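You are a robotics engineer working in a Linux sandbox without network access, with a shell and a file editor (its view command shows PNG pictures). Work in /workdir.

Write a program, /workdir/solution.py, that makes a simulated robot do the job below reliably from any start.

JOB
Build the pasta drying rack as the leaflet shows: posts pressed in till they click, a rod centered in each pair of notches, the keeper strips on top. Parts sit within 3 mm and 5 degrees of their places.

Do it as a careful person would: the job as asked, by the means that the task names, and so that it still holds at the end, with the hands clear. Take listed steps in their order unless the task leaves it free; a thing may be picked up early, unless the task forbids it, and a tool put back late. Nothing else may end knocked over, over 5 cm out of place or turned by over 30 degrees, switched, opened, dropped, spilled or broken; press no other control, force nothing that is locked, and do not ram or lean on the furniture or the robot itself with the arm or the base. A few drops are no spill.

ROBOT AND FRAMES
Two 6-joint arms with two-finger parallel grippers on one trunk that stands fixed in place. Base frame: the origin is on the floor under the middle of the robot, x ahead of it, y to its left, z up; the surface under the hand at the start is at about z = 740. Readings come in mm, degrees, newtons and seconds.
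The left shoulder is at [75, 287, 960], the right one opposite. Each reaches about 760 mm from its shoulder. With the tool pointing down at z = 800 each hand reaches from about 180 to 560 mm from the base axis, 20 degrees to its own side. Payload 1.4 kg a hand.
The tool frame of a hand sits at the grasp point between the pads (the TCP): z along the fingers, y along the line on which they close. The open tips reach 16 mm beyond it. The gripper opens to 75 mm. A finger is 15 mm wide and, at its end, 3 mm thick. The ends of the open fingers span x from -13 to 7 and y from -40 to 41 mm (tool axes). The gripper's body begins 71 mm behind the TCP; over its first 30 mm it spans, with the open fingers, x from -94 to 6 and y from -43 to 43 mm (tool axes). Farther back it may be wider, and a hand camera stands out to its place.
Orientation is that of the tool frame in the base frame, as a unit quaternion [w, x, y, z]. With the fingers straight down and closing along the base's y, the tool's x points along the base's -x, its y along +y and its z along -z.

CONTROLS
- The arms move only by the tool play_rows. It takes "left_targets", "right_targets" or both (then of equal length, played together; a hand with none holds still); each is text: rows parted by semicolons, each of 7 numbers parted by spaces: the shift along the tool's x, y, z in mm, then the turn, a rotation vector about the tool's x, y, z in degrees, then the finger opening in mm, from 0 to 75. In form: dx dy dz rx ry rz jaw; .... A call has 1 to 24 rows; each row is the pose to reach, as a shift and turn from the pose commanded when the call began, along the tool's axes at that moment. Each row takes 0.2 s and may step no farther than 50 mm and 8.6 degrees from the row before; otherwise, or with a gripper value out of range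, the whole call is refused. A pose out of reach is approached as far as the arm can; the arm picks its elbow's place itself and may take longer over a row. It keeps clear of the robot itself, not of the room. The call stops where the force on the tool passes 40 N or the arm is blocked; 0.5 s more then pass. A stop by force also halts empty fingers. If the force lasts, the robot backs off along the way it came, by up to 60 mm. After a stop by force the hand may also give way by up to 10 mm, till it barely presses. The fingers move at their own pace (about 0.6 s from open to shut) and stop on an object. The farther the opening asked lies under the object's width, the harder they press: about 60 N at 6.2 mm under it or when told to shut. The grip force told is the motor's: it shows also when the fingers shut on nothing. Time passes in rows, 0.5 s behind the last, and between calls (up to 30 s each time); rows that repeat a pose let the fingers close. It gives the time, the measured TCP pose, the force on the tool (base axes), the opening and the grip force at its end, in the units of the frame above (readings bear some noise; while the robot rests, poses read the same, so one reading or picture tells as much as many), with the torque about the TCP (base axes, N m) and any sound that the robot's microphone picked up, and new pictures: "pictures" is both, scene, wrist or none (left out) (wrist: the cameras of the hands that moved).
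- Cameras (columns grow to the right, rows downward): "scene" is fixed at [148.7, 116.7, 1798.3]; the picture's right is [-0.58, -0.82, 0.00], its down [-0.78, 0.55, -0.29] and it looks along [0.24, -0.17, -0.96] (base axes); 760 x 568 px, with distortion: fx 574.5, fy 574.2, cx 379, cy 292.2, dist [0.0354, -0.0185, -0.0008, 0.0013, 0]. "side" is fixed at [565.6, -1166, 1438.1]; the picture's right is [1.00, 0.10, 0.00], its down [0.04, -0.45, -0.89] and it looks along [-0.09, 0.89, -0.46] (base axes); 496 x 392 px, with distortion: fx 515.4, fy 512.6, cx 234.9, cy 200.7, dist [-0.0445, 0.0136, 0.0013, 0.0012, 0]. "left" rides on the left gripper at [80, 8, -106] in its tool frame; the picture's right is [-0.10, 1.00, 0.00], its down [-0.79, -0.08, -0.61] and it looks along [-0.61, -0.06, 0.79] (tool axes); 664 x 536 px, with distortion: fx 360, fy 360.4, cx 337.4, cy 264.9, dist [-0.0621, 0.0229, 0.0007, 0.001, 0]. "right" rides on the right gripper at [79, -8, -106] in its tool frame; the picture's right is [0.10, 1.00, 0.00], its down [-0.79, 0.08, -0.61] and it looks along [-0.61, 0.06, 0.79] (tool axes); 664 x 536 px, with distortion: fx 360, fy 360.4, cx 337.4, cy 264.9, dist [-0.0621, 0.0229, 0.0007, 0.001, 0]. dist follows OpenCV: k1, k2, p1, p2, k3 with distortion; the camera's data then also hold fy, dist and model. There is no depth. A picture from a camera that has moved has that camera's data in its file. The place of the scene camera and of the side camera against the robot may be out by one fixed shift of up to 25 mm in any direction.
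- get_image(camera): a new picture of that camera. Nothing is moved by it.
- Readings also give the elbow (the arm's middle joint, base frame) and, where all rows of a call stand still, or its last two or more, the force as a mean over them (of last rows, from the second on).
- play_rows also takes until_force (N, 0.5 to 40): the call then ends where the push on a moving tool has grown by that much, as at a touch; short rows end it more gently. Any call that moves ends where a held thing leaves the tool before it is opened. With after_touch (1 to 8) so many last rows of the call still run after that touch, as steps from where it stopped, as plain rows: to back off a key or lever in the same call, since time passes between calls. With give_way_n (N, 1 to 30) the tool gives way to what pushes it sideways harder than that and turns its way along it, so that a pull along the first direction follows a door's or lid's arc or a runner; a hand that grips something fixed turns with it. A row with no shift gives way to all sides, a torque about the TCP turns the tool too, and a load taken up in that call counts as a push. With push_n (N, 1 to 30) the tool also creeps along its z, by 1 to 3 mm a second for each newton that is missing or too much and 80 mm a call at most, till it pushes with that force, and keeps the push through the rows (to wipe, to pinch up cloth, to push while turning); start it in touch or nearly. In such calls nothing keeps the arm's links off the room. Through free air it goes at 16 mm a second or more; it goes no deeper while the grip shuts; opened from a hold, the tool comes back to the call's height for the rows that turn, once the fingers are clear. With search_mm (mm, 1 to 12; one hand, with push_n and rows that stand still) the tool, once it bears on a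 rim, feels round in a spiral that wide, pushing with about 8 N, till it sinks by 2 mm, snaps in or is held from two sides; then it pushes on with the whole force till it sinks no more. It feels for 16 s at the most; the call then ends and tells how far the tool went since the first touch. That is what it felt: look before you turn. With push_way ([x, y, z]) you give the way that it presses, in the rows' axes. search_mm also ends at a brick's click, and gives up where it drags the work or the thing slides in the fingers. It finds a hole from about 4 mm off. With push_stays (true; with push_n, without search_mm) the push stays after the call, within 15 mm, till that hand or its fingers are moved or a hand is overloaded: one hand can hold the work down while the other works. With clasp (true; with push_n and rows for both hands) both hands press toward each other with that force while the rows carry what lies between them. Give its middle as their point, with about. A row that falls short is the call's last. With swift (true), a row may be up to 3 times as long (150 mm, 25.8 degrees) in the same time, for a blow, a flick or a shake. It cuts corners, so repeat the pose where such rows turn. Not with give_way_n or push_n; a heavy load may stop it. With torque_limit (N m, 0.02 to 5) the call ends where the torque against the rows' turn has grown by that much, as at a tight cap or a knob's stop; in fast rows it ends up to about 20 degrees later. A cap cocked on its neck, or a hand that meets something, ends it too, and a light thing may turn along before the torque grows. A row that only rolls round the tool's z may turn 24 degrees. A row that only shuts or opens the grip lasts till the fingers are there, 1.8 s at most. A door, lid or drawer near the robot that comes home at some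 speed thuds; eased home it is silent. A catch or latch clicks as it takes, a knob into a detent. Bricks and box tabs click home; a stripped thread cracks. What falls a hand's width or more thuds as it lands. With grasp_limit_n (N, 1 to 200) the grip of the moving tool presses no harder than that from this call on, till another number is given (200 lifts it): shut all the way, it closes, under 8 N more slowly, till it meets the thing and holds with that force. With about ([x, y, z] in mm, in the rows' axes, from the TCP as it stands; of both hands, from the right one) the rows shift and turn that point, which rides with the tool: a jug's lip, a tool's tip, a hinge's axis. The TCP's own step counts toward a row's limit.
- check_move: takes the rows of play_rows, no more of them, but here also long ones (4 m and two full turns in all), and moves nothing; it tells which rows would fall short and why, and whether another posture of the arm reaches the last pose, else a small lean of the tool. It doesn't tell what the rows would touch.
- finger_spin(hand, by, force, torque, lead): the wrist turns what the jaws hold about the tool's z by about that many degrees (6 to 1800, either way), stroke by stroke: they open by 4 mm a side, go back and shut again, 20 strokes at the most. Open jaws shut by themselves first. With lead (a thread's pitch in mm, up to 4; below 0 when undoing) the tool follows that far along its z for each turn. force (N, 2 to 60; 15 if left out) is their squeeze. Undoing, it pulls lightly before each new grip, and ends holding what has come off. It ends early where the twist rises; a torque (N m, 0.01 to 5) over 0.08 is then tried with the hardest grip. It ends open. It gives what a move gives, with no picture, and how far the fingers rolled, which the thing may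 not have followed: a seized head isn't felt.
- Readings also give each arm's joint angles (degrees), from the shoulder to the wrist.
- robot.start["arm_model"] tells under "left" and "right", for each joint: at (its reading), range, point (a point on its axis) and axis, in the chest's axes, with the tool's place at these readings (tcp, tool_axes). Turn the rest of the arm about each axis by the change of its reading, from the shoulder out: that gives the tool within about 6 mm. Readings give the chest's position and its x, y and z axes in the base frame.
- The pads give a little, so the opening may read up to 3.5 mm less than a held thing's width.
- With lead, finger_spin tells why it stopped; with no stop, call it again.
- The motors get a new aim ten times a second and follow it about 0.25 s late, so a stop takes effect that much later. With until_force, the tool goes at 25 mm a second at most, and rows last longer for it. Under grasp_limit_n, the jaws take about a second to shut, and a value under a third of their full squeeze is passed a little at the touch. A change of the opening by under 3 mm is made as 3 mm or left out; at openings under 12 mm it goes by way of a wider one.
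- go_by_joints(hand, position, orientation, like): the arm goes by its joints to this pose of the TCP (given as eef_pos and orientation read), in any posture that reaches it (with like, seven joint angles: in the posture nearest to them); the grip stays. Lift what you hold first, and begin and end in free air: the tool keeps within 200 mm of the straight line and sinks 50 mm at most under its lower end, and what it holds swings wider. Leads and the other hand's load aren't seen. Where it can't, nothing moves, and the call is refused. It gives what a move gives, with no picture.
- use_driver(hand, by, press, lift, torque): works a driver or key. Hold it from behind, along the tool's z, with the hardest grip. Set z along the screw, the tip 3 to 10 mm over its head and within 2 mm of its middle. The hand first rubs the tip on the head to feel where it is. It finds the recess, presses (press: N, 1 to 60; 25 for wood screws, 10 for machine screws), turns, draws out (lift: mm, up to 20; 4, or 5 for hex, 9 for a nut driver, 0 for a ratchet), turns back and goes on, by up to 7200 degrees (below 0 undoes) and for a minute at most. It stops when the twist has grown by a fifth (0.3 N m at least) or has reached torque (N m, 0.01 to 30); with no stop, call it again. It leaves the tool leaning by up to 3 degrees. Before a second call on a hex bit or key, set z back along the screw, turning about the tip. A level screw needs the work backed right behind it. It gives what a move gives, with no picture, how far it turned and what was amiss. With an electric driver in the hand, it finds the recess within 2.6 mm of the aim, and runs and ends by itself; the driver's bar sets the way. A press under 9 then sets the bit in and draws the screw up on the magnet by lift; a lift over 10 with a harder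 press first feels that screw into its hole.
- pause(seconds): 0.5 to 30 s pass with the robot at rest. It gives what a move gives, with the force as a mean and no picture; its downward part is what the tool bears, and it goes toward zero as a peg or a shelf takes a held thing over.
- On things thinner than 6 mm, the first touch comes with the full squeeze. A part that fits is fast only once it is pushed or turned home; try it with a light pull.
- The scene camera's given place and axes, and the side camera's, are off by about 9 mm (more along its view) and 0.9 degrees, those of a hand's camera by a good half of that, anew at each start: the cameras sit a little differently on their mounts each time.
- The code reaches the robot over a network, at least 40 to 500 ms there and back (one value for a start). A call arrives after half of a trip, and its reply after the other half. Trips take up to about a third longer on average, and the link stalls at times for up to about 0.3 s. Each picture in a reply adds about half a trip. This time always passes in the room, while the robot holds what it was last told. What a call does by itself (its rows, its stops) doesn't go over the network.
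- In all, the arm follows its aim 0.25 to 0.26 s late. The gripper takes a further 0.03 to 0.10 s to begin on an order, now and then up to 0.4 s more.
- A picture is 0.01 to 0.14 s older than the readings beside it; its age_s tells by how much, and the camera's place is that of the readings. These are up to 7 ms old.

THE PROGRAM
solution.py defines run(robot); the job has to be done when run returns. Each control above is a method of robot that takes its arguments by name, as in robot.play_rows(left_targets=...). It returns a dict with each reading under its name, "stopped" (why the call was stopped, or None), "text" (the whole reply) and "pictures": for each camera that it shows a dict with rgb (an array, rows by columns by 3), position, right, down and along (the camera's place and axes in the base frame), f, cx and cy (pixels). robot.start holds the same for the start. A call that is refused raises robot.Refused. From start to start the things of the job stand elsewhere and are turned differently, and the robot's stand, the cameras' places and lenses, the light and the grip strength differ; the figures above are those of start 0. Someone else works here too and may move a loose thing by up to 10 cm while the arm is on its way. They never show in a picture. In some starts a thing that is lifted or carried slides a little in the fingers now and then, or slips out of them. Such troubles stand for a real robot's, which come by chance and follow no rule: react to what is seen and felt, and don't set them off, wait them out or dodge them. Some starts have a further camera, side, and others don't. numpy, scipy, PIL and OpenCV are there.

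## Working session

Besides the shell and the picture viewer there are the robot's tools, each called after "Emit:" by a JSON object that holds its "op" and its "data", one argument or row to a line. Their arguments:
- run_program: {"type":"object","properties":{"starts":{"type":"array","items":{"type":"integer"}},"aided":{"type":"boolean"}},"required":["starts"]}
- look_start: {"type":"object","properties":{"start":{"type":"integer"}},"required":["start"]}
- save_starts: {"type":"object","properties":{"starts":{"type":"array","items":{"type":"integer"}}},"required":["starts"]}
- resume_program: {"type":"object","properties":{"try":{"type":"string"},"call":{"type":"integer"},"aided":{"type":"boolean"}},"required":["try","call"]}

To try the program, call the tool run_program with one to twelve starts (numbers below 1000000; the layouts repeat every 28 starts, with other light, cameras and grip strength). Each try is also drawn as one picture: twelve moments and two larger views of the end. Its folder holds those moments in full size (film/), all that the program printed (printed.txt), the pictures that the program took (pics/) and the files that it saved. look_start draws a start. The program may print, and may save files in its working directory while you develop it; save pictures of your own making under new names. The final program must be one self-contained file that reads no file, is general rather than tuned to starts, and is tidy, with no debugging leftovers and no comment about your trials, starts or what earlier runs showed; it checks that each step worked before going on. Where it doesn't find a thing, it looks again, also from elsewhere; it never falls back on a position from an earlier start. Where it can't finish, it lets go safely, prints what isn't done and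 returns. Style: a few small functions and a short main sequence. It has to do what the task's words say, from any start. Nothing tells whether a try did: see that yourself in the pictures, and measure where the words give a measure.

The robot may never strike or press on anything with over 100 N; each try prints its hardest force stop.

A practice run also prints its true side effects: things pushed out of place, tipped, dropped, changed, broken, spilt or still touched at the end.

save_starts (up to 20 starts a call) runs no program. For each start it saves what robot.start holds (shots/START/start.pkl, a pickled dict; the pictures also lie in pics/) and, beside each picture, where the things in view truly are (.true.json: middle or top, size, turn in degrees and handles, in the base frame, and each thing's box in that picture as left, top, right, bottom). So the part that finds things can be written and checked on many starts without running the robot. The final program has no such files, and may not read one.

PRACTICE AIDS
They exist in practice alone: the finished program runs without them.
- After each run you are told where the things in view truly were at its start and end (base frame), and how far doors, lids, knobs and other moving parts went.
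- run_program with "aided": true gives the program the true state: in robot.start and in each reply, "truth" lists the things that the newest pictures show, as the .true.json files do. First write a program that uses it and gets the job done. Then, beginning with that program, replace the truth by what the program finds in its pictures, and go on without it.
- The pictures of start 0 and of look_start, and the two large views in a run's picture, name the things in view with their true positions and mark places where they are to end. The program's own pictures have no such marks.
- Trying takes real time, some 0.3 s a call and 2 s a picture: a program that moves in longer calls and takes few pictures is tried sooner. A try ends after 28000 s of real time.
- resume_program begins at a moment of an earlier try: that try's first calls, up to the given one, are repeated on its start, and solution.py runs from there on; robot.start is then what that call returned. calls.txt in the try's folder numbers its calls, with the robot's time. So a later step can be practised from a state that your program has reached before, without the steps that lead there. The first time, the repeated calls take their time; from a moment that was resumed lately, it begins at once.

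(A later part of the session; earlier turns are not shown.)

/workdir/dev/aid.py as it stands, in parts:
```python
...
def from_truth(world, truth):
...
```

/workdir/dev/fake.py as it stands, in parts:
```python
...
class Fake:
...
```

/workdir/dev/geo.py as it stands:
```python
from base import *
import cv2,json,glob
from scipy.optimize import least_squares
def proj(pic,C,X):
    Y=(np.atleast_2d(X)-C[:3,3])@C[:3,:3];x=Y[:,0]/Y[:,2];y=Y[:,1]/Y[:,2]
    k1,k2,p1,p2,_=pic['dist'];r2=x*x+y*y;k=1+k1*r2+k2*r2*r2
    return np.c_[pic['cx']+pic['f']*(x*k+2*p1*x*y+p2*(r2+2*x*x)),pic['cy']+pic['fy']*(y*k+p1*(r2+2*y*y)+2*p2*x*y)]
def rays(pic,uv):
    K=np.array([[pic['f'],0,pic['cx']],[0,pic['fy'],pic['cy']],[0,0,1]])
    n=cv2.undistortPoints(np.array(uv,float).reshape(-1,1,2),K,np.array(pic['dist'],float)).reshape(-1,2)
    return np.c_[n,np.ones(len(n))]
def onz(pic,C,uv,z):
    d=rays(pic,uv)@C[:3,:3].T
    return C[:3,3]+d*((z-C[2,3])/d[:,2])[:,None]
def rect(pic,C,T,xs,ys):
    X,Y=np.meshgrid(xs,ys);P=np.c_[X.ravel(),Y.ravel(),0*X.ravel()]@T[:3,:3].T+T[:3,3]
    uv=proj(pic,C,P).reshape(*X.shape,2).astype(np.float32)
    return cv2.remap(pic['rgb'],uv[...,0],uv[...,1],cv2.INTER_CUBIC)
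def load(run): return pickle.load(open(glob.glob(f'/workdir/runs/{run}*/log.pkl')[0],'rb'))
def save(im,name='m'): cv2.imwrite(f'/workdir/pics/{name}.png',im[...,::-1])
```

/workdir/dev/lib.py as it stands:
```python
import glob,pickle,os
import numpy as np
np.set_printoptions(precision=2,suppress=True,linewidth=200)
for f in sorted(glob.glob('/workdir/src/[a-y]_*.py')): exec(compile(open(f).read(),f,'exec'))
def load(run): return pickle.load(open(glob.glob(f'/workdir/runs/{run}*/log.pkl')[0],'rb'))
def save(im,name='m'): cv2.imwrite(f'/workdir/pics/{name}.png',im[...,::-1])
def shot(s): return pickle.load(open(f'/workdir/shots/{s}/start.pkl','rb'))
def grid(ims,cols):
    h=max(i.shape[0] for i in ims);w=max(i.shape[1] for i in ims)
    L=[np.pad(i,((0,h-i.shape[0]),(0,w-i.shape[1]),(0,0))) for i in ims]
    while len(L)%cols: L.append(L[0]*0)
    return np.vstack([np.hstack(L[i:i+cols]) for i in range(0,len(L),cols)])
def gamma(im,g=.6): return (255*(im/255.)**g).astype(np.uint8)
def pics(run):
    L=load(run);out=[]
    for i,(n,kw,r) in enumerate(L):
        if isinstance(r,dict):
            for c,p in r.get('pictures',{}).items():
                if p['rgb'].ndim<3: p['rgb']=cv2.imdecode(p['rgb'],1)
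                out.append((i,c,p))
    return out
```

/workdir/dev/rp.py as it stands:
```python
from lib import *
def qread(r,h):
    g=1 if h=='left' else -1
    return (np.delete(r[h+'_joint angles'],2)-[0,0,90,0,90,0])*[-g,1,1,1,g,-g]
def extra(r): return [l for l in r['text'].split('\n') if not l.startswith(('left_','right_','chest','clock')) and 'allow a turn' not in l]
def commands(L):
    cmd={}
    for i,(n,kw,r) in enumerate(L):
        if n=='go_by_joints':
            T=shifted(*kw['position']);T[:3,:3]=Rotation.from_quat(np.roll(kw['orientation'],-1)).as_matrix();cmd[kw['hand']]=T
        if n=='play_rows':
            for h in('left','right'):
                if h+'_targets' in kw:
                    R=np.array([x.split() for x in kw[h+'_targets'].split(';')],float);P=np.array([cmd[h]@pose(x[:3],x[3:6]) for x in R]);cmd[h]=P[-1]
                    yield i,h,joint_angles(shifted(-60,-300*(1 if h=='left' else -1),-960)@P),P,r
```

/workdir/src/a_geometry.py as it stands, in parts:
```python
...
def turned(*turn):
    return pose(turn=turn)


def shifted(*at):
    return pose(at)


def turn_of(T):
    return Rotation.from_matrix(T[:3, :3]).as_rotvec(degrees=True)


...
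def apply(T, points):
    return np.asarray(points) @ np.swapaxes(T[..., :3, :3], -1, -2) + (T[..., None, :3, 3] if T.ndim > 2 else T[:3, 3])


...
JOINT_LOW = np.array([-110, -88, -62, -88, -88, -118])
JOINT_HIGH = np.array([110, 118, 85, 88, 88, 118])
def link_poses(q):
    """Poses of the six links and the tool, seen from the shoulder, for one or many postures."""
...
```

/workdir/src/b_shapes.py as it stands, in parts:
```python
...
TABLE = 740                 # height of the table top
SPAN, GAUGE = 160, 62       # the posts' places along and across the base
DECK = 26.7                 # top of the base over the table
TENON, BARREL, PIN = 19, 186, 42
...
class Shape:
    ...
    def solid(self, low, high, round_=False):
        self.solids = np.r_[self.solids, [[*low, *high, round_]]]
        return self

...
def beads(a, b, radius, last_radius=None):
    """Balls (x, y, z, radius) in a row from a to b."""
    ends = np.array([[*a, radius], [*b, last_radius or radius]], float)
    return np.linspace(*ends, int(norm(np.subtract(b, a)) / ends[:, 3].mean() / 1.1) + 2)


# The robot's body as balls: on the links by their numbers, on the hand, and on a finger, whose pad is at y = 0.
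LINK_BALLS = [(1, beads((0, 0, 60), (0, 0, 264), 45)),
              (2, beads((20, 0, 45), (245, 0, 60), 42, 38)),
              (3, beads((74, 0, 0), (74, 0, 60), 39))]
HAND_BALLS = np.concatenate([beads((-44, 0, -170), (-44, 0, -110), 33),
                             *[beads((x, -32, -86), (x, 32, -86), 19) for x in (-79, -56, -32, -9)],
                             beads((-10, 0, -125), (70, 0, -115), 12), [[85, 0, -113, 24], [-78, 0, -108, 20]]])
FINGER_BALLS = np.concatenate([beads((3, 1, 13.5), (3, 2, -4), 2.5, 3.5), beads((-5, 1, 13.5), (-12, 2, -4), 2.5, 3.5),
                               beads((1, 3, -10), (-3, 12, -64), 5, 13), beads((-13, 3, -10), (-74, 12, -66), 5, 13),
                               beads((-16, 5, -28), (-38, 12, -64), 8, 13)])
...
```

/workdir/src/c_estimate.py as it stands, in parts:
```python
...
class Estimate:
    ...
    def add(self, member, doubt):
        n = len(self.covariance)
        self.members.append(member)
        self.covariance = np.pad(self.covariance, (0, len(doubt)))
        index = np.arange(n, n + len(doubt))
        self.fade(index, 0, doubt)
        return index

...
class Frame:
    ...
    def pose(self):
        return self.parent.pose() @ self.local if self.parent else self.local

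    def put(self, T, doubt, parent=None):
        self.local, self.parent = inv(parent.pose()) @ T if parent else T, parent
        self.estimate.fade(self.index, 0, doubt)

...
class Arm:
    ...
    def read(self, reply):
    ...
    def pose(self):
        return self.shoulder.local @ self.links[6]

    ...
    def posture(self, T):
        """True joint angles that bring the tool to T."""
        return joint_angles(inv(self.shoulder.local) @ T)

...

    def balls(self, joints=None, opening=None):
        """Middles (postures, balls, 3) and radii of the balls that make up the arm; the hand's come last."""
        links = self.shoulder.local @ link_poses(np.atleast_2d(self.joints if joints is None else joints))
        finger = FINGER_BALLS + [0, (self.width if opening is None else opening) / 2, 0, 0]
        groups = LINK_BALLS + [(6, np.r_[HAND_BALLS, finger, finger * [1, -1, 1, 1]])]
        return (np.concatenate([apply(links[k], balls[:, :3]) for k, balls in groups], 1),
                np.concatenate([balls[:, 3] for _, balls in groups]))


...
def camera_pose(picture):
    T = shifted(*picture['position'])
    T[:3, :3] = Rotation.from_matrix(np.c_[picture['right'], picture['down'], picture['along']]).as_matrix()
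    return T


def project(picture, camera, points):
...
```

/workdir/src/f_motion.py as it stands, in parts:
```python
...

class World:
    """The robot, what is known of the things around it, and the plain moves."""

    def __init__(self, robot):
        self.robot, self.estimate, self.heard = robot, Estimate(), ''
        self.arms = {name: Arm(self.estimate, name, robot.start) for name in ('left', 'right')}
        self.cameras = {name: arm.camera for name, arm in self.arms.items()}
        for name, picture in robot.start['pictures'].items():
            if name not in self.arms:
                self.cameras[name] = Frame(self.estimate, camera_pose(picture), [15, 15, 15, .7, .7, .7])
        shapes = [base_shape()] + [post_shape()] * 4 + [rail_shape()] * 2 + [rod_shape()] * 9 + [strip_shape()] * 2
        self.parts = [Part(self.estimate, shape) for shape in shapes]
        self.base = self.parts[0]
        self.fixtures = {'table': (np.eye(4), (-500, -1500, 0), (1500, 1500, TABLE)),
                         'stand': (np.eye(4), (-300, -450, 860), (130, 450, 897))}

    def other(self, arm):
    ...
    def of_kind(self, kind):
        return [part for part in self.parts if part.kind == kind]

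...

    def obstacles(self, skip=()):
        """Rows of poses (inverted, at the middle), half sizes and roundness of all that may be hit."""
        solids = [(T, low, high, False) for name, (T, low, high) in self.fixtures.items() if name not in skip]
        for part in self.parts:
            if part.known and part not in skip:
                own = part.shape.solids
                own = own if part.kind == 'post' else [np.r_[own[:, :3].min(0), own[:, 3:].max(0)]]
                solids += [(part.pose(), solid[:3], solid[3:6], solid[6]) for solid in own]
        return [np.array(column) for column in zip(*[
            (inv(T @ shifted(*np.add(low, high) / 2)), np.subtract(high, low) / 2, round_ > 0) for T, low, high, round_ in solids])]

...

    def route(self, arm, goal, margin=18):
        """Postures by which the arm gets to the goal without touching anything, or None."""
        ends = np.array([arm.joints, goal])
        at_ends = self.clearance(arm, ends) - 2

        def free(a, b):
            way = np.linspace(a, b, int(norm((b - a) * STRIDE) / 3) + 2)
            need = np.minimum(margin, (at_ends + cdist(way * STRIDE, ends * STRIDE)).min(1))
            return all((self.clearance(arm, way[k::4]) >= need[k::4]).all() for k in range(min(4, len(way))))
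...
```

```bash
cd /workdir/dev; cat > keep.py <<'E'
from rp import *
import re,collections
out=pickle.load(open('../runs/008_start8/keep.pkl','rb'))
print(collections.Counter(re.findall(r'\(row \d+: ([^;]*)',o[2])[0] if 'row' in o[2] and 'short' in o[2] else o[2] for o in out))
def dist(q):
    links=shifted(60,-300,960)@link_poses(q)
    f=FINGER_BALLS+[0,37.5,0,0];H=np.r_[HAND_BALLS,f,f*[1,-1,1,1]]
    c=apply(links[6],H[:,:3]);r=H[:,3]
    w=LINK_BALLS[2][1];c=np.r_[c,apply(links[3],w[:,:3])];r=np.r_[r,w[:,3]]
    d=np.abs(c-[-85,0,878.5])-[215,450,18.5];st=norm(np.maximum(d,0),axis=1)+np.minimum(d.max(1),0)-r
    own=[(cdist(c[2:len(H)],apply(links[k],b[:,:3]))-r[2:len(H),None]-b[:,3]).min() for k,b in LINK_BALLS[:2]]
    return st.min(),*own,st.argmin(),c[st.argmin()]
if __name__=='__main__':
  rows=[]
  for Q,ql,t in out:
    m=re.search(r'\(row (\d+): ([^;]*)',t)
    if m:
        k=int(m[1])-1;a=dist(Q[k-1]);b=dist(Q[k]);rows.append(np.r_[a[:3],b[:3],b[3],b[4]])
    else: 
        D=np.array([dist(q)[:3] for q in Q[-3:]]).min(0)
        if D.min()<8: print('ok',D,dist(Q[-1])[3:])
  rows=np.array(rows);rows=rows[np.argsort(-rows[:,3:6].min(1))];np.set_printoptions(precision=0);print(len(rows));print(rows[:45])
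E
python keep.py
```

```text
Counter({"the arm would meet the robot's body": 149, 'every row is in reach': 103, 'the arm would meet the other arm': 7, 'joint 3 at its end (1 is at the shoulder)': 1})
ok [-17.65  98.67  58.2 ] (np.int64(31), array([ 136.35, -415.07,  889.08]))
ok [-42.42  78.98  51.86] (np.int64(31), array([  97.1 , -397.1 ,  878.58]))
ok [ 4.09 74.74 57.04] (np.int64(31), array([ 158.03, -326.7 ,  898.8 ]))
ok [  1.82 193.16  43.  ] (np.int64(40), array([134.32,  50.43, 885.62]))
ok [-10.11 132.72  50.3 ] (np.int64(53), array([ 132.14, -451.95,  868.77]))
ok [ -3.28 189.86  48.74] (np.int64(31), array([ 95.89,  53.29, 931.65]))
ok [ -3.81 149.52  59.1 ] (np.int64(33), array([121.59, -26.  , 895.69]))
ok [-30.79 110.56  41.01] (np.int64(31), array([ 117.7 , -433.12,  890.21]))
ok [-14.02 105.89  58.  ] (np.int64(31), array([ 134.42, -163.1 ,  905.94]))
ok [  2.71 168.96  58.73] (np.int64(31), array([124.63, -79.81, 924.27]))
ok [  3.93 280.68  51.94] (np.int64(31), array([136.78, 189.12, 924.1 ]))
ok [ -3.74 244.37  48.96] (np.int64(31), array([148.86,  57.32, 904.4 ]))
ok [  7.67 101.2   46.71] (np.int64(40), array([135.24, -75.58, 905.72]))
ok [ 5.52 96.15 51.53] (np.int64(31), array([ 158.82, -453.71,  854.79]))
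ok [ -3.3  134.29  50.29] (np.int64(31), array([  36.99, -470.7 ,  865.19]))
ok [  4.93 184.35  41.45] (np.int64(69), array([106.34, 128.07, 909.22]))
ok [-12.34 120.24  49.37] (np.int64(31), array([ 132.39, -145.86,  908.42]))
ok [-9.77 62.34 45.1 ] (np.int64(31), array([ 133.64, -322.07,  910.76]))
ok [106.72   4.66  56.27] (np.int64(31), array([  34.32, -283.28, 1027.72]))
ok [-1.48 52.53 30.13] (np.int64(31), array([ 124.25, -231.98,  919.52]))
ok [-0.04  0.38 51.  ] (np.int64(45), array([ 131.98, -153.17,  899.64]))
ok [  1.65 163.82  53.19] (np.int64(105), array([ 133.32, -488.47,  909.72]))
ok [ -0.16 184.67  59.15] (np.int64(31), array([141.88,  -9.79, 917.67]))
ok [-13.48  52.05  38.99] (np.int64(31), array([ 118.38, -323.78,  907.52]))
ok [  0.06 254.24  57.24] (np.int64(31), array([148.49, 116.12, 912.4 ]))
ok [-10.71  85.52  50.46] (np.int64(31), array([ 120.76, -428.45,  910.29]))
ok [13.98  3.25 48.49] (np.int64(53), array([ 147.6 , -286.18,  917.45]))
ok [-19.18  91.7   58.03] (np.int64(31), array([  23.56, -188.56,  901.82]))
ok [-12.12  57.88  59.29] (np.int64(31), array([ 113.99, -413.31,  908.88]))
ok [-20.99 207.    57.36] (np.int64(34), array([ 80.81, 148.39, 878.32]))
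ok [ -2.   167.93  46.8 ] (np.int64(105), array([161.84, -71.6 , 915.86]))
ok [-13.52  72.43  50.91] (np.int64(31), array([ 140.48, -183.22,  882.59]))
ok [ 7.11 85.78 56.45] (np.int64(33), array([ 92.06, -59.18, 906.61]))
ok [ 46.63 -10.19  57.56] (np.int64(69), array([  87.59, -408.28,  946.13]))
ok [-18.8  291.17  58.64] (np.int64(31), array([135.11,  95.75, 897.99]))
ok [-15.69  96.57  58.6 ] (np.int64(70), array([ 116.97, -131.77,  881.6 ]))
ok [33.53  7.87 51.19] (np.int64(86), array([ 155.76, -418.95,  930.83]))
157
[[  87.  243.   59.   83.  243.   59.   76.   60.  251.  983.]
 [  67.  265.   59.   70.  269.   59.   33.  134.  275.  969.]
 [  67.  182.   52.   72.  177.   51.   31.  181. -166.  778.]
 [  63.  155.   59.   47.  151.   59.   53.  187. -450.  840.]
 [  54.  102.   55.   46.  101.   55.   31.  184. -160.  942.]
 [  51.  108.   59.   39.  103.   59.   56.  176. -212.  855.]
 [  63.  174.   41.   47.  162.   38.  105.  213.  -73.  838.]
 [  39.  261.   56.   38.  267.   56.   31.  167.    1.  811.]
 [  43.  159.   50.   35.  154.   49.   31.  172. -193.  818.]
 [  40.   58.   57.   34.   53.   57.   53.  177. -122.  867.]
 [  36.  178.   51.   34.  178.   50.   31.  179. -126.  829.]
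 [  44.  179.   55.   32.  174.   55.   61.  173.  -70.  853.]
 [  69.  196.   36.   50.  194.   32.   69.  167.  144.  822.]
 [  46.   68.   55.   32.   65.   55.   53.  174.  -99.  853.]
 [  35.   35.   41.   30.   29.   39.   69.  162. -112.  861.]
 [  41.   79.   57.   29.   77.   57.   35.  160. -160.  849.]
 [  31.  182.   51.   29.  185.   50.   31.  178.  -88.  837.]
 [  39.  124.   49.   28.  123.   48.   31.  172. -302.  829.]
 [  50.  185.   48.   28.  185.   46.   31.  165.  176.  936.]
 [  48.  232.   59.   28.  233.   59.  105.  189.  -27.  929.]
 [  37.  139.   59.   28.  139.   59.   53.  171.  -11.  886.]
 [  25.  140.   59.   28.  135.   59.   31.  123. -502.  897.]
 [  37.   54.   57.   27.   45.   57.   53.  170. -136.  860.]
 [  37.  110.   59.   26.  103.   59.   31.  172. -133.  925.]
 [  35.  253.   49.   26.  250.   48.   31.  169.   48.  829.]
 [  37.  166.   47.   26.  161.   46.   31.  170. -131.  830.]
 [  35.  103.   55.   25.   99.   55.   53.  168.   -7.  863.]
 [  37.  142.   49.   25.  137.   47.   75.  156.  -32.  850.]
 [  34.  142.   59.   24.  142.   58.   61.  165.   21.  901.]
 [  29.  103.   58.   24.  102.   58.   31.  175. -173.  914.]
 [  41.  126.   55.   24.  124.   54.   31.  178. -392.  857.]
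 [  37.  278.   58.   24.  292.   58.   31.  177.   69.  853.]
 [  37.   88.   59.   24.   81.   59.   33.  156.  -54.  862.]
 [  35.  109.   58.   23.  107.   58.   22.  172. -111.  866.]
 [  36.  173.   55.   23.  162.   55.   31.  173.  -32.  841.]
 [  30.  103.   56.   23.   99.   56.   31.  176.  -41.  900.]
 [  36.  103.   56.   22.   97.   56.   63.  165. -244.  893.]
 [  29.  155.   58.   21.  150.   58.   31.  175.  -20.  857.]
 [  48.  222.   59.   21.  225.   59.   33.  144.  263.  916.]
 [  39.  180.   28.   21.  174.   24.  107.  188.  210.  845.]
 [  61.   23.   42.   54.   20.   41.   31.  127. -293.  975.]
 [  32.   78.   58.   19.   78.   58.   53.  162. -359.  893.]
 [  27.  244.   56.   19.  239.   55.   31.  173.    7.  867.]
 [  21.  299.   59.   19.  297.   59.   31.   96.  207.  940.]
 [ 121.  165.   22.  109.  165.   19.  105.  259. -389.  787.]]
```

```bash
cd /workdir/dev; python - <<'E'
from lib import *
P=pics('008_start8')
ims=[]
for i,c,p in P:
    if i in(7,8):
        im=gamma(p['rgb'],.55).copy();C=camera_pose(p)
        lo,hi=np.array([-300,-450,860]),np.array([130,450,897])
        for a in itertools.product((0,1),repeat=3):
            for k in range(3):
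                if a[k]==0:
                    A=np.where(a,hi,lo).astype(float);B=A.copy();B[k]=hi[k]
                    cv2.polylines(im,[project(p,C,np.linspace(A,B,10)).astype(np.int32)],False,(255,255,0),1)
        ims.append(im)
for s in (23,10):
    for c in ('scene','side'):
        ims.append(gamma(shot(s)['pictures'][c]['rgb'],.55))
save(grid(ims,2))
E
```

```text
(no output)
```

View /workdir/pics/m.png

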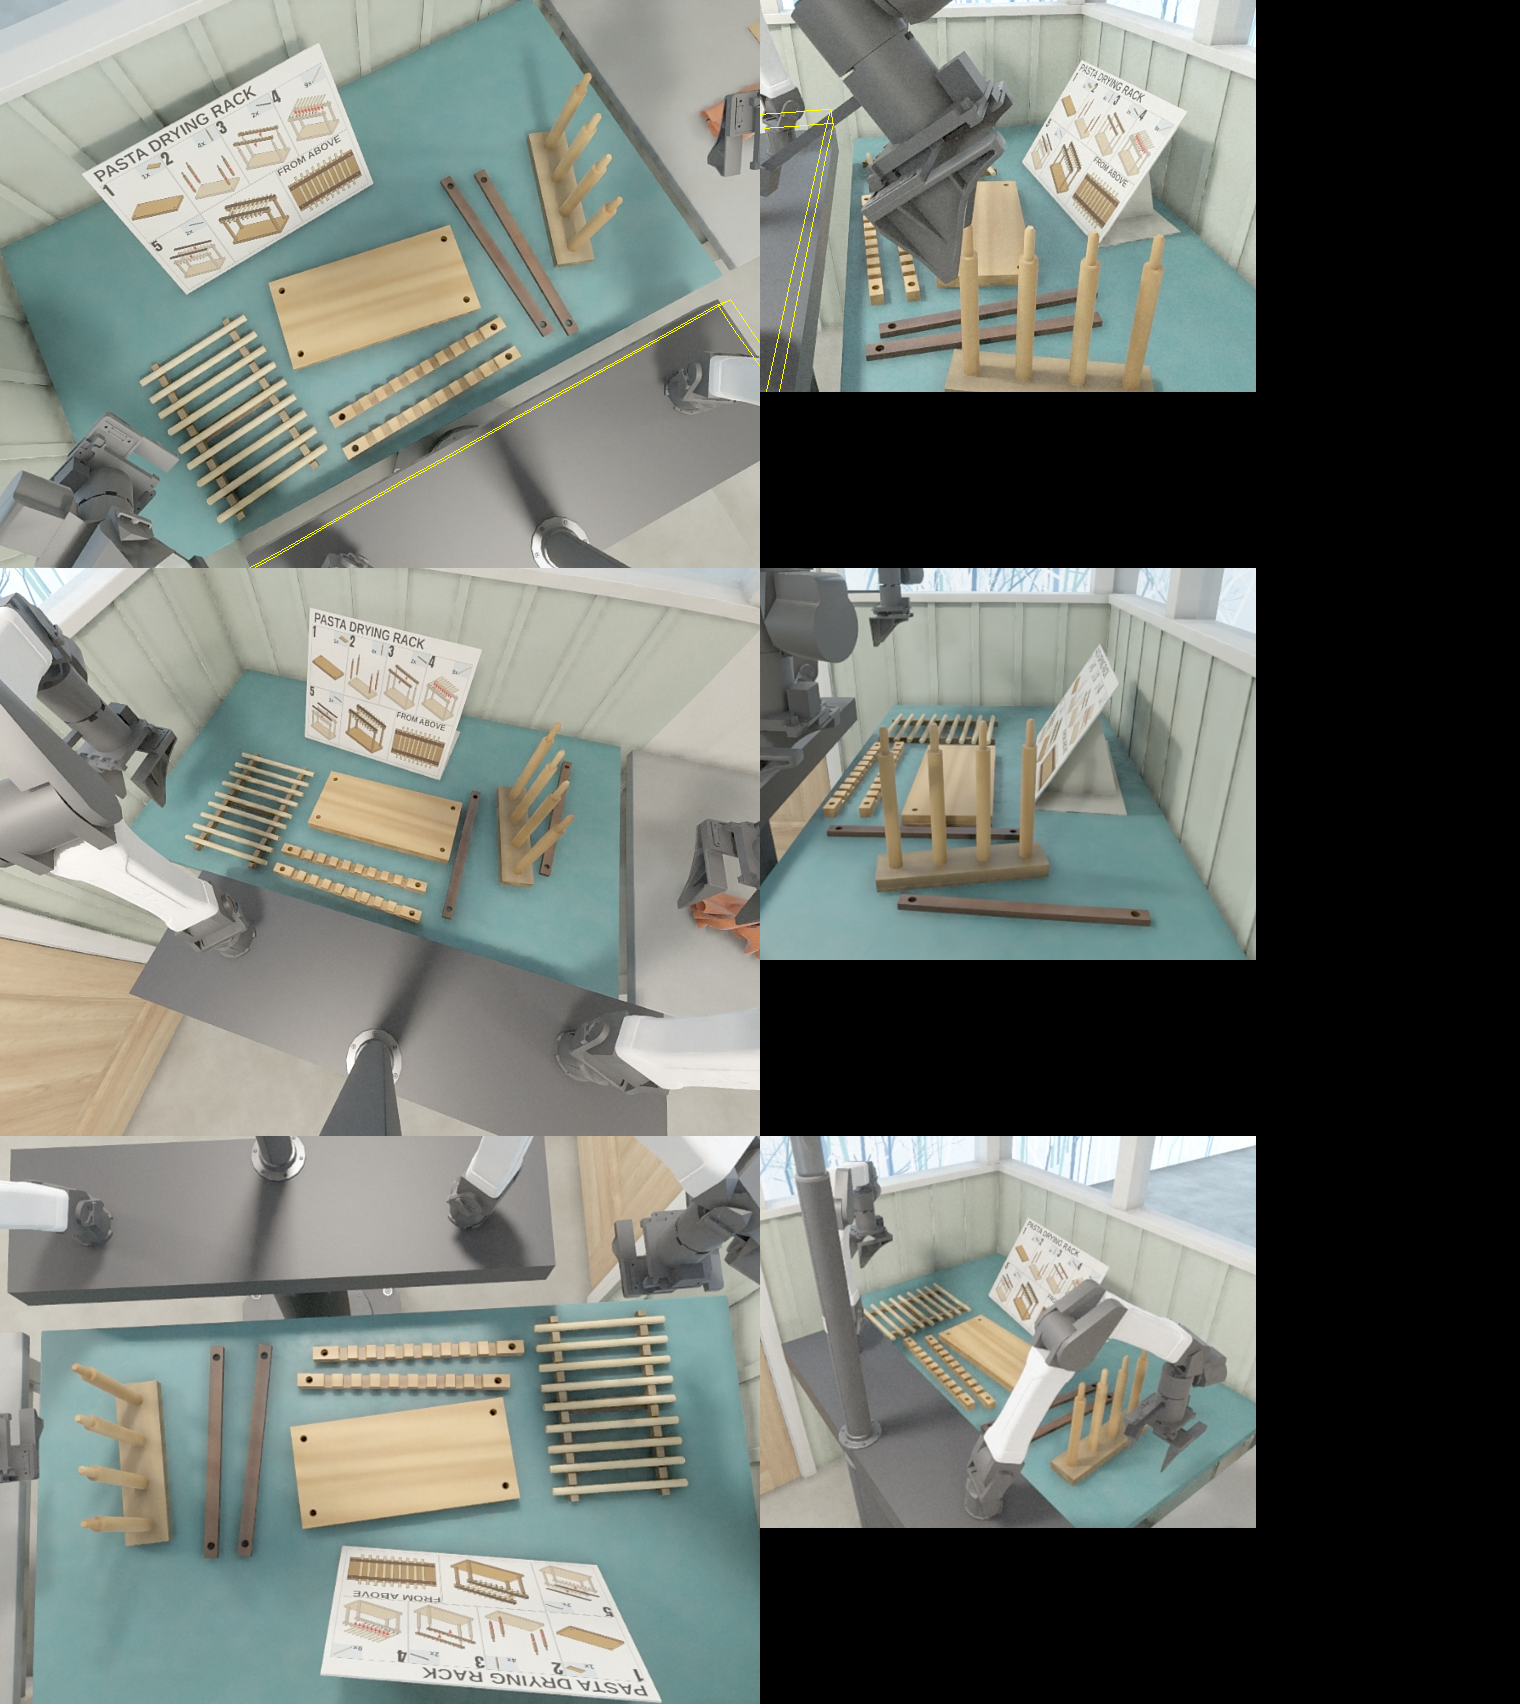

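```bash
cd /workdir/dev; cat > keep2.py <<'E'
from rp import *
import re
from scipy.optimize import minimize
out=pickle.load(open('../runs/008_start8/keep.pkl','rb'))
f=FINGER_BALLS+[0,37.5,0,0];H=np.r_[HAND_BALLS,f,f*[1,-1,1,1]];cam=H[:,0]>12
def balls(q):
    links=shifted(60,-300,960)@link_poses(q);w=LINK_BALLS[2][1]
    return np.r_[apply(links[6],H[~cam,:3]),apply(links[3],w[:,:3])],np.r_[H[~cam,3],w[:,3]],links
bad=[];good=[]
for Q,ql,t in out:
    m=re.search(r'\(row (\d+): ([^;]*)',t)
    if m and 'body' in m[2]: k=int(m[1])-1;bad.append(Q[k]);good+=list(Q[max(0,k-2):k])
    elif not m: good+=list(Q[-3:])
    else: print(m[2],Q[int(m[1])-1])
def own(q):
    c,r,links=balls(q);return [(cdist(c[2:-3],apply(links[k],b[:,:3]))-r[2:-3,None]-b[:,3]).min() for k,b in LINK_BALLS[:2]]+[(np.hypot(c[:,0]-60,np.abs(c[:,1])-300)-r+np.maximum(0,c[:,2]-980)).min()-40]
B=np.array([balls(q)[0] for q in bad]);G=np.array([balls(q)[0] for q in good]);r=balls(bad[0])[1];oB=np.array([own(q) for q in bad]);oG=np.array([own(q) for q in good])
def sd(c,p):
    d=np.stack([c[...,0]-p[0],np.abs(c[...,1])-p[1],np.maximum(c[...,2]-p[2],p[3]-c[...,2])],-1);return (norm(np.maximum(d,0),axis=-1)+np.minimum(d.max(-1),0)-r).min(-1)
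k=oB.min(1)>25
cost=lambda p:np.log1p(np.maximum(0,sd(B[k],p)-p[4])).sum()+np.log1p(np.maximum(0,p[4]-sd(G,p))).sum()
p=minimize(cost,[150,435,895,835,5],method='Nelder-Mead').x;print(p,cost(p))
p=[150,435,895,835,0]
s=sd(B,p);o=np.argsort(-s)[:22];np.set_printoptions(precision=0);print(np.c_[s,oB,bad][o]);print(np.sort(sd(G,p))[:12],np.sort(oG,0)[:4].T)
E
python keep2.py
```

```text
the arm would meet the other arm [ 81.96  31.34 -13.26  19.    -6.17 -13.  ]
joint 3 at its end (1 is at the shoulder) [-24.16  58.87  40.86  28.31  71.39  91.04]
the arm would meet the other arm [ 79.21  47.56 -25.36  36.88  -3.99  29.18]
the arm would meet the other arm [ 81.91  39.83 -10.76  16.48 -53.44  79.87]
the arm would meet the other arm [ 86.72  56.22 -19.95  -3.09 -52.6  -29.59]
the arm would meet the other arm [ 84.79  39.64 -36.83  56.33  -0.41 113.17]
the arm would meet the other arm [ 83.63  52.46 -36.27  51.22 -36.72  89.5 ]
the arm would meet the other arm [ 79.97  50.42 -43.54  48.26   5.63 -41.09]
[158.45 430.35 854.76 795.67   5.25] 202.09020248211414
[[ 92. 260.  55. 240.  46.  37.  41. -32.  29.  71.]
 [ 91. 183.  49. 163.  15.  32.  60. -29.  47.  23.]
 [ 83.  68.  41. 123.   5. -36.  50.  66.  63. -51.]
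 [ 82. 292.  58. 205.  61.  37.  12.  11. -15.  46.]
 [ 81. 173.  54. 177. -41.  20.  48.  15.  33. -11.]
 [ 76. 177.  51. 126.  31.  31.  48.  21. -41.  65.]
 [ 76. 214.  46. 212.  32.  41.  46. -18.  52.  32.]
 [ 75.  75.  59.  90.   2. -50.  53.  53.   4. -14.]
 [ 74. 159.  50. 135. -11.  28.  60.  -7. -43. -28.]
 [ 72. 158.  48. 140.  -2.  31.  49.  22.  49. -28.]
 [ 70. 219.  50. 240.  56.  36.  22.  37. -44.  39.]
 [ 67. 284.  59. 198.  59.  33.  22.   6.   3.  52.]
 [ 64. 299.  57. 123.  63.  48.   8. -29.  21.  60.]
 [ 62. 150.  52. 101. -30.  34.  55.  11.  38.  16.]
 [ 61. 217.  57. 229.  56.  16.  40.  12. -23.  32.]
 [ 60. 139.  55. 115.  30.   5.  56.  25. -31.  51.]
 [ 60. 240.  58. 130.  70.  70. -51.  57. -19.  67.]
 [ 59. 150.  54. 100.  10.  43.  40.  40. -33.  36.]
 [ 52. 137.  59. 106. -25. -12.  71.  -6.  -9.  -8.]
 [ 51.  64.  37.  85.  35.  11.  51.  69. -68.  67.]
 [ 49.  87.  57.  99.  11.  -7.  46.  59. -20.   7.]
 [ 45. 250.  48. 211.  66.  25.  31.   8. -48.  70.]]
[-30. -24. -24. -22. -21. -21. -19. -19. -19. -18. -17. -16.] [[19. 23. 31. 31.]
 [19. 22. 25. 28.]
 [19. 22. 23. 26.]]
```

```bash
cd /workdir/dev; sed -i 's/cam=H\[:,0\]>12/cam=H[:,0]>1200/; s/p=minimize(cost,\[150,435,895,835,5\]/p=minimize(cost,[155,435,855,800,10]/; s/^p=\[150,435,895,835,0\]//' keep2.py; python keep2.py | tail -27; python - <<'E'
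from lib import *
from scipy.optimize import least_squares
# triangulate the plate's front corners from the scene pictures of starts 10 and 23
import geo
for s,uv in ((10,[(8,154),(555,130),(14,169),(547,143)]),(23,[(181,301),(667,459)])):
    p=shot(s)['pictures']['scene']
    for z in (800,850,870): print(s,z,geo.onz(p,camera_pose(p),uv,z)[:,:2].ravel())
E
```

```text
the arm would meet the other arm [ 79.97  50.42 -43.54  48.26   5.63 -41.09]
[153.37 423.46 836.15 798.91  10.64] 114.53216725546172
[[115.  -4.  59.  -2.   2. -50.  53.  53.   4. -14.]
 [114.  20.  41.   3.   5. -36.  50.  66.  63. -51.]
 [ 90.  16.  52.  13.  67. -26.  55.  76. -38. -31.]
 [ 59.  55.  45.  77. 101.   4.  34.  57. -54.  27.]
 [ 59.  25.  34.   7. -63.  14.  49.  68.  73. -53.]
 [ 55.  27.  56.  12.  47. -37.  55.  70. -24.  65.]
 [ 55. 213.  55. 146. 100.   0.  51.  -6. -28. -96.]
 [ 55.  93.  59. 114.  96.  10.  28.  73. -12. -43.]
 [ 54.  27.  59.  19.   1. -22.  51.  71.  -8.  60.]
 [ 54.  -7.  57.  32.  11.  -7.  46.  59. -20.   7.]
 [ 51.  30.  57.  18.  43. -48.  64.  41.  19.  27.]
 [ 48.  48.  37.   5.  35.  11.  51.  69. -68.  67.]
 [ 47.  16.  58.   3. -40. -66.  69.  46. -19. -24.]
 [ 46.   0.  59.  12. -43. -17.  50.  51.  -6.   2.]
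 [ 43.  41.  59.  28. -58. -24.  53.  67.   8. -75.]
 [ 43.  58.  46.  -6. -52. -13.  62.  45.  52. -42.]
 [ 41.  -5.  49.  47. -14.  15.  50.  68.  46.   5.]
 [ 41.  37.  41.   1.  26.  22.  53.  45. -62.  27.]
 [ 34.  24.  39.  57.  80.  -8.  66.  45. -66. -35.]
 [ 24.  29.  39.  72.  20.  36.  31.  75.  66. -35.]
 [ 23.  81.  59. 144.  56.  20.  19.  60.   6.   4.]
 [ 23. 260.  59. 170.  69.  28.  48. -51.  -4. -53.]]
[0. 2. 3. 5. 5. 5. 5. 6. 6. 7. 7. 8.] [[-10.  -5.  -2.  -0.]
 [ 18.  21.  24.  27.]
 [ -1.  -0.   1.   1.]]
10 800 [ 110.19 -470.26  103.47  451.45  136.91 -459.11  125.96  436.18]
10 850 [ 130.71 -442.38  124.31  436.87  156.2  -431.75  145.76  422.31]
10 870 [ 138.92 -431.22  132.64  431.04  163.92 -420.8   153.67  416.76]
23 800 [ 150.44  516.1   137.68 -482.95]
23 850 [ 140.78  477.98  129.01 -444.02]
23 870 [ 136.92  462.74  125.54 -428.44]
```

```bash
cd /workdir/src; python - <<'E'
s=open('f_motion.py').read()
a=s.index("    def obstacles(self");b=s.index("    def route(self")
s=s[:a]+'''    def solids(self, skip=()):
        """Pose, low and high corner and roundness of all that may be hit."""
        solids = [(*box, False) for name, box in self.fixtures.items() if name not in skip]
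        for part in self.parts:
            if part.known and part not in skip:
                own = part.shape.solids
                own = own if part.kind == 'post' else [np.r_[own[:, :3].min(0), own[:, 3:].max(0)]]
                solids += [(part.pose(), solid[:3], solid[3:6], solid[6]) for solid in own]
        return solids

    def clearance(self, arm, postures, skip=(), opening=None, cargo=True, partner=True):
        """How far the arm, and what it holds, stays from everything in these postures."""
        postures = np.atleast_2d(postures)
        middles, radii = arm.balls(postures, opening)
        if cargo and arm.held:
            balls = arm.held.shape.balls()
            carried = arm.shoulder.local @ link_poses(postures)[6] @ inv(arm.pose()) @ arm.held.pose()
            middles, radii = np.concatenate([middles, apply(carried, balls[:, :3])], 1), np.r_[radii, balls[:, 3]]
        as_read, sizes = arm.balls(postures - arm.errors[:6], opening, arm.root)
        clear = np.minimum((gaps(middles, self.solids([*skip, arm.held]) + BODY) - radii).min(1),
                           (gaps(as_read, BODY) - sizes).min(1) - 12)
        others, sizes = self.other(arm).balls()
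        for k, balls in enumerate(middles):
            own = cdist(balls[FIRST_OF_HAND + 2:], balls[:FIRST_OF_WRIST]) - radii[FIRST_OF_HAND + 2:, None] - radii[:FIRST_OF_WRIST]
            other = cdist(balls, others[0]) - radii[:, None] - sizes if partner else np.inf
            clear[k] = min(clear[k], np.min(own) - 10, np.min(other) - 25)
        return clear

'''+s[b:]
s=s.replace('''        self.fixtures = {'table': (np.eye(4), (-500, -1500, 0), (1500, 1500, TABLE)),
                         'stand': (np.eye(4), (-300, -450, 860), (130, 450, 897))}
''','''        self.fixtures = {'table': (np.eye(4), (-500, -1500, 0), (1500, 1500, TABLE))}
''')
s=s.replace('''

class World:''','''BODY = [(np.eye(4), (-200, -425, 797), (153, 425, 840), False), (np.eye(4), (-80, -40, 840), (20, 40, 1800), False),
        *[(pose((60, y, 0), (0, -90, 0)), (840, -48, -48), (990, 48, 48), True) for y in (-300, 300)]]


def gaps(points, solids):
    """Distance of each point from the nearest solid."""
    gap = np.full(points.shape[:-1], np.inf)
    for T, low, high, round_ in solids:
        d = np.abs((points - T[:3, 3]) @ T[:3, :3] - np.add(low, high) / 2)
        if round_:
            d[..., 1], d[..., 2] = np.hypot(d[..., 1], d[..., 2]), 0
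        gap = np.minimum(gap, (np.maximum(d - np.subtract(high, low) / 2, 0) ** 2).sum(-1))
    return np.sqrt(gap)


class World:''')
open('f_motion.py','w').write(s)
s=open('c_estimate.py').read()
s=s.replace("def balls(self, joints=None, opening=None):","def balls(self, joints=None, opening=None, root=None):")
s=s.replace("links = self.shoulder.local @ link_poses(np.atleast_2d(self.joints if joints is None else joints))","root = self.shoulder.local if root is None else root\n        links = root @ link_poses(np.atleast_2d(self.joints if joints is None else joints))")
open('c_estimate.py','w').write(s)
s=open('b_shapes.py').read()
s=s.replace("beads((0, 0, 60), (0, 0, 264), 45)","beads((0, 0, 130), (0, 0, 264), 45)")
s=s.replace("HAND_BALLS = ","FIRST_OF_WRIST, FIRST_OF_HAND = np.cumsum([len(balls) for _, balls in LINK_BALLS])[1:]\nHAND_BALLS = ",1)
open('b_shapes.py','w').write(s)
E
cat > g_grasps.py <<'E'


# ---------------------------------------------------------------- choosing grasps

WIDTH = {'post': 22, 'rail': 22, 'rod': 12, 'strip': 22}
PLAY = {'post': 18, 'rail': 14, 'rod': 11, 'strip': 14}     # how much wider than a part the jaws open
BACK_OFF = 45                                               # the hand comes and goes this far along its fingers
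LIFT = 45


def holds(shape):
    """Poses of the tool in a part's axes, and what speaks against each."""
    stations = {'post': (171, 150), 'rail': range(-80, 81, 32), 'rod': range(-36, 37, 12), 'strip': range(-75, 76, 25)}
    tools, costs, body = [], [], shape.balls()
    for station, tilt, flip in itertools.product(stations[shape.kind], range(-85, 51, 5), (0, 180)):
        if shape.kind == 'post':
            depth, cost = 0, (171 - station) / 40 + ((90 + tilt) / 35) ** 2
        else:
            sin, cos = np.abs(np.sin(np.radians(tilt))), np.cos(np.radians(tilt))
            depth = 7 if shape.kind == 'rod' else 16 + (8 * sin + 3 - shape.solids[:, 5].max()) / cos
            cost = (station / 45) ** 2 + (tilt / 35) ** 2
        tool = pose(station * X, (0, 180 - tilt, 0)) @ pose(-depth * Z, flip * Z)
        room = cdist(apply(tool, HAND_BALLS[:, :3]), body[:, :3]) - HAND_BALLS[:, 3:] - body[:, 3]
        if room.min() > 3:
            tools.append(tool)
            costs.append(cost)
    return np.array(tools), np.array(costs)


def spins(kind, angles):
    return np.array([turned(angle, 0, 0) for angle in angles])


def stations(arm, tools, rise):
    """Postures at these poses of the tool, backed off from them by half and in full, and raised."""
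    return arm.posture(np.array([tools, tools @ shifted(0, 0, -BACK_OFF / 2), tools @ shifted(0, 0, -BACK_OFF),
                                 shifted(0, 0, rise) @ tools]))


def strain(postures):
    """Grows toward the joints' limits, and is infinite at them."""
    room = np.nan_to_num(np.minimum(postures - JOINT_LOW, JOINT_HIGH - postures), nan=0)
    return np.where(room.min(-1) > 6, 10 * np.exp(-np.maximum(room, 0) / 9).sum(-1), np.inf)


class Plan:
    """Which arm takes a part how, and where it sets it down."""

    def __init__(self, cost, arm, hold, spin, goal, postures):
        self.cost, self.arm, self.hold, self.spin, self.goal, self.postures = cost, arm, hold, spin, goal, postures


def plan_move(world, arm, part, goals, goal_costs, hover):
    """The best way for this arm to bring the part to one of the goals, or None."""
    tools, hold_costs = holds(part.shape)
    angles = np.arange(-180, 180, 10) if part.kind in ('post', 'rod') else np.arange(-21, 22, 7)
    turns = spins(part.kind, angles)
    upright = (part.pose() @ turns)[:, 2, 2]
    spin_costs = {'post': 0 * angles, 'rod': 8 * (1 - upright)}.get(part.kind, np.abs(angles) / 3)
    postures = [stations(arm, part.pose() @ turns @ tools[:, None], LIFT), stations(arm, goals @ tools[:, None], hover)]
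    costs = [strain(postures[0]).max(0) + spin_costs, strain(postures[1]).max(0) + goal_costs]
    checked = set()
    for _ in range(2000):
        total = hold_costs + costs[0].min(1) + costs[1].min(1)
        h = total.argmin()
        if np.isinf(total[h]):
            break
        choice = [(end, h, costs[end][h].argmin()) for end in (0, 1)]
        for end, _, k in [c for c in choice if c not in checked]:
            checked.add((end, h, k))
            room = world.clearance(arm, postures[end][:, h, k], [part], WIDTH[part.kind] + PLAY[part.kind], False, False)
            if (room < [1.5, 3, 6, 6]).any():
                costs[end][h, k] = np.inf
                break
        else:
            return Plan(total[h], arm, tools[h], turns[choice[0][2]], goals[choice[1][2]],
                        np.concatenate([postures[end][:, h, k] for end, _, k in choice]))
E
cd ../dev; cat > pl.py <<'E'
from fake import *
import time,sys
exec(open('aid.py').read())
def mkworld(n):
    f=Fake(n);w=World(f);from_truth(w,f.start['truth']);return w
def desc(p,tools=None):
    if p is None: return '-'
    z=p.hold[:3,2];return '%s%.1f(s%d,t%d)'%(p.arm.name[0],p.cost,p.hold[0,3],np.degrees(np.arcsin(z[0])))
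if __name__=='__main__':
  for n in map(int,sys.argv[1:]):
    w=mkworld(n);B=w.base.pose();
    if B[1,0]<0: B=B@turned(0,0,180)
    for r in w.of_kind('rail')+w.of_kind('post'): r.known=False
    print('==',n,B[:3,3],turn_of(B)[2])
    for bx in (460,430,400,370,340):
        if bx>B[0,3]+15: continue
        G=B.copy();G[0,3]=bx;w.base.put(G,0);o=[]
        for y in (-GAUGE,GAUGE):
          for st in w.of_kind('strip'):
            goals=np.array([G@pose((0,y,DECK+BARREL+28),(0,0,a)) for a in (0,180)])
            o.append(' '.join(desc(plan_move(w,a,st,goals,np.zeros(2),40)) for a in w.arms.values()))
        print(bx,' | '.join(o))
E
time python pl.py 0 10 13 18 25
```

```text
== 0 [441.  -9. 740.] 85.0
430 - - | - r5.3(s-65,t50) | l16.7(s-83,t29) r2.0(s-10,t34) | - r1.7(s-12,t40)
400 l19.5(s-60,t34) r4.7(s-12,t40) | - r3.9(s-37,t40) | l16.8(s-83,t29) r1.8(s-10,t34) | - r1.5(s-10,t34)
370 l17.6(s-60,t34) r3.0(s-12,t40) | - r2.4(s-12,t40) | l17.3(s-83,t29) r1.6(s-8,t29) | - r1.4(s-10,t34)
340 l17.3(s-60,t34) r2.5(s-10,t34) | - r2.0(s-12,t40) | l18.3(s-83,t29) r1.5(s-8,t29) | - r1.3(s-8,t29)
== 10 [454. 179. 740.] 95.0
460 - - | - - | l4.8(s12,t40) - | l4.4(s12,t40) -
430 - - | - - | l4.4(s12,t40) - | l3.9(s12,t40) -
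400 l8.5(s37,t40) - | l7.4(s37,t40) - | l4.2(s12,t40) r5.0(s-37,t40) | l3.7(s14,t34) r4.8(s-37,t40)
370 l6.4(s12,t40) - | l5.7(s37,t40) - | l4.1(s12,t40) r3.0(s-37,t40) | l3.6(s14,t34) r2.7(s-37,t40)
340 l5.4(s12,t40) - | l4.9(s37,t40) - | l4.2(s12,t40) r2.5(s-37,t40) | l3.6(s14,t34) r2.2(s-37,t40)
== 13 [376. 157. 740.] 87.0
370 l7.9(s37,t40) - | l9.0(s37,t40) - | l4.5(s39,t34) r2.1(s-37,t40) | l5.4(s12,t40) r2.3(s-12,t40)
340 l6.1(s37,t40) - | l7.2(s37,t40) - | l4.3(s39,t34) r1.8(s-12,t40) | l5.3(s12,t40) r1.9(s-12,t40)
== 18 [616.  -8. 740.] 89.0
460 - - | - - | - - | - r2.2(s-12,t40)
430 - - | - r7.9(s-65,t50) | - - | - r1.9(s-12,t40)
400 - - | - r5.8(s-63,t45) | - - | - r1.7(s-10,t34)
370 l4.1(s37,t-40) r5.5(s-12,t40) | - r3.2(s-12,t40) | l2.2(s37,t-40) r2.8(s39,t34) | - r1.6(s-10,t34)
340 l2.6(s12,t-40) r2.3(s-12,t40) | - r2.3(s-12,t40) | l1.8(s12,t-40) r1.5(s-10,t34) | - r1.5(s-10,t34)
== 25 [462. 159. 740.] 97.0
460 - - | - - | - - | l3.3(s12,t40) r4.7(s-65,t50)
430 - - | - - | - r8.1(s62,t-40) | l3.0(s12,t40) r4.0(s-65,t50)
400 - - | l5.6(s12,t40) - | - r4.7(s37,t-40) | l2.9(s12,t40) r3.5(s-37,t40)
370 - - | l4.3(s12,t40) - | - r3.3(s12,t-40) | l2.8(s12,t40) r2.5(s-37,t40)
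340 - - | l3.7(s12,t40) r5.5(s-65,t50) | - r2.6(s12,t-40) | l2.8(s14,t34) r2.0(s-12,t40)
real	0m7.742s
user	0m7.611s
sys	0m0.133s
```

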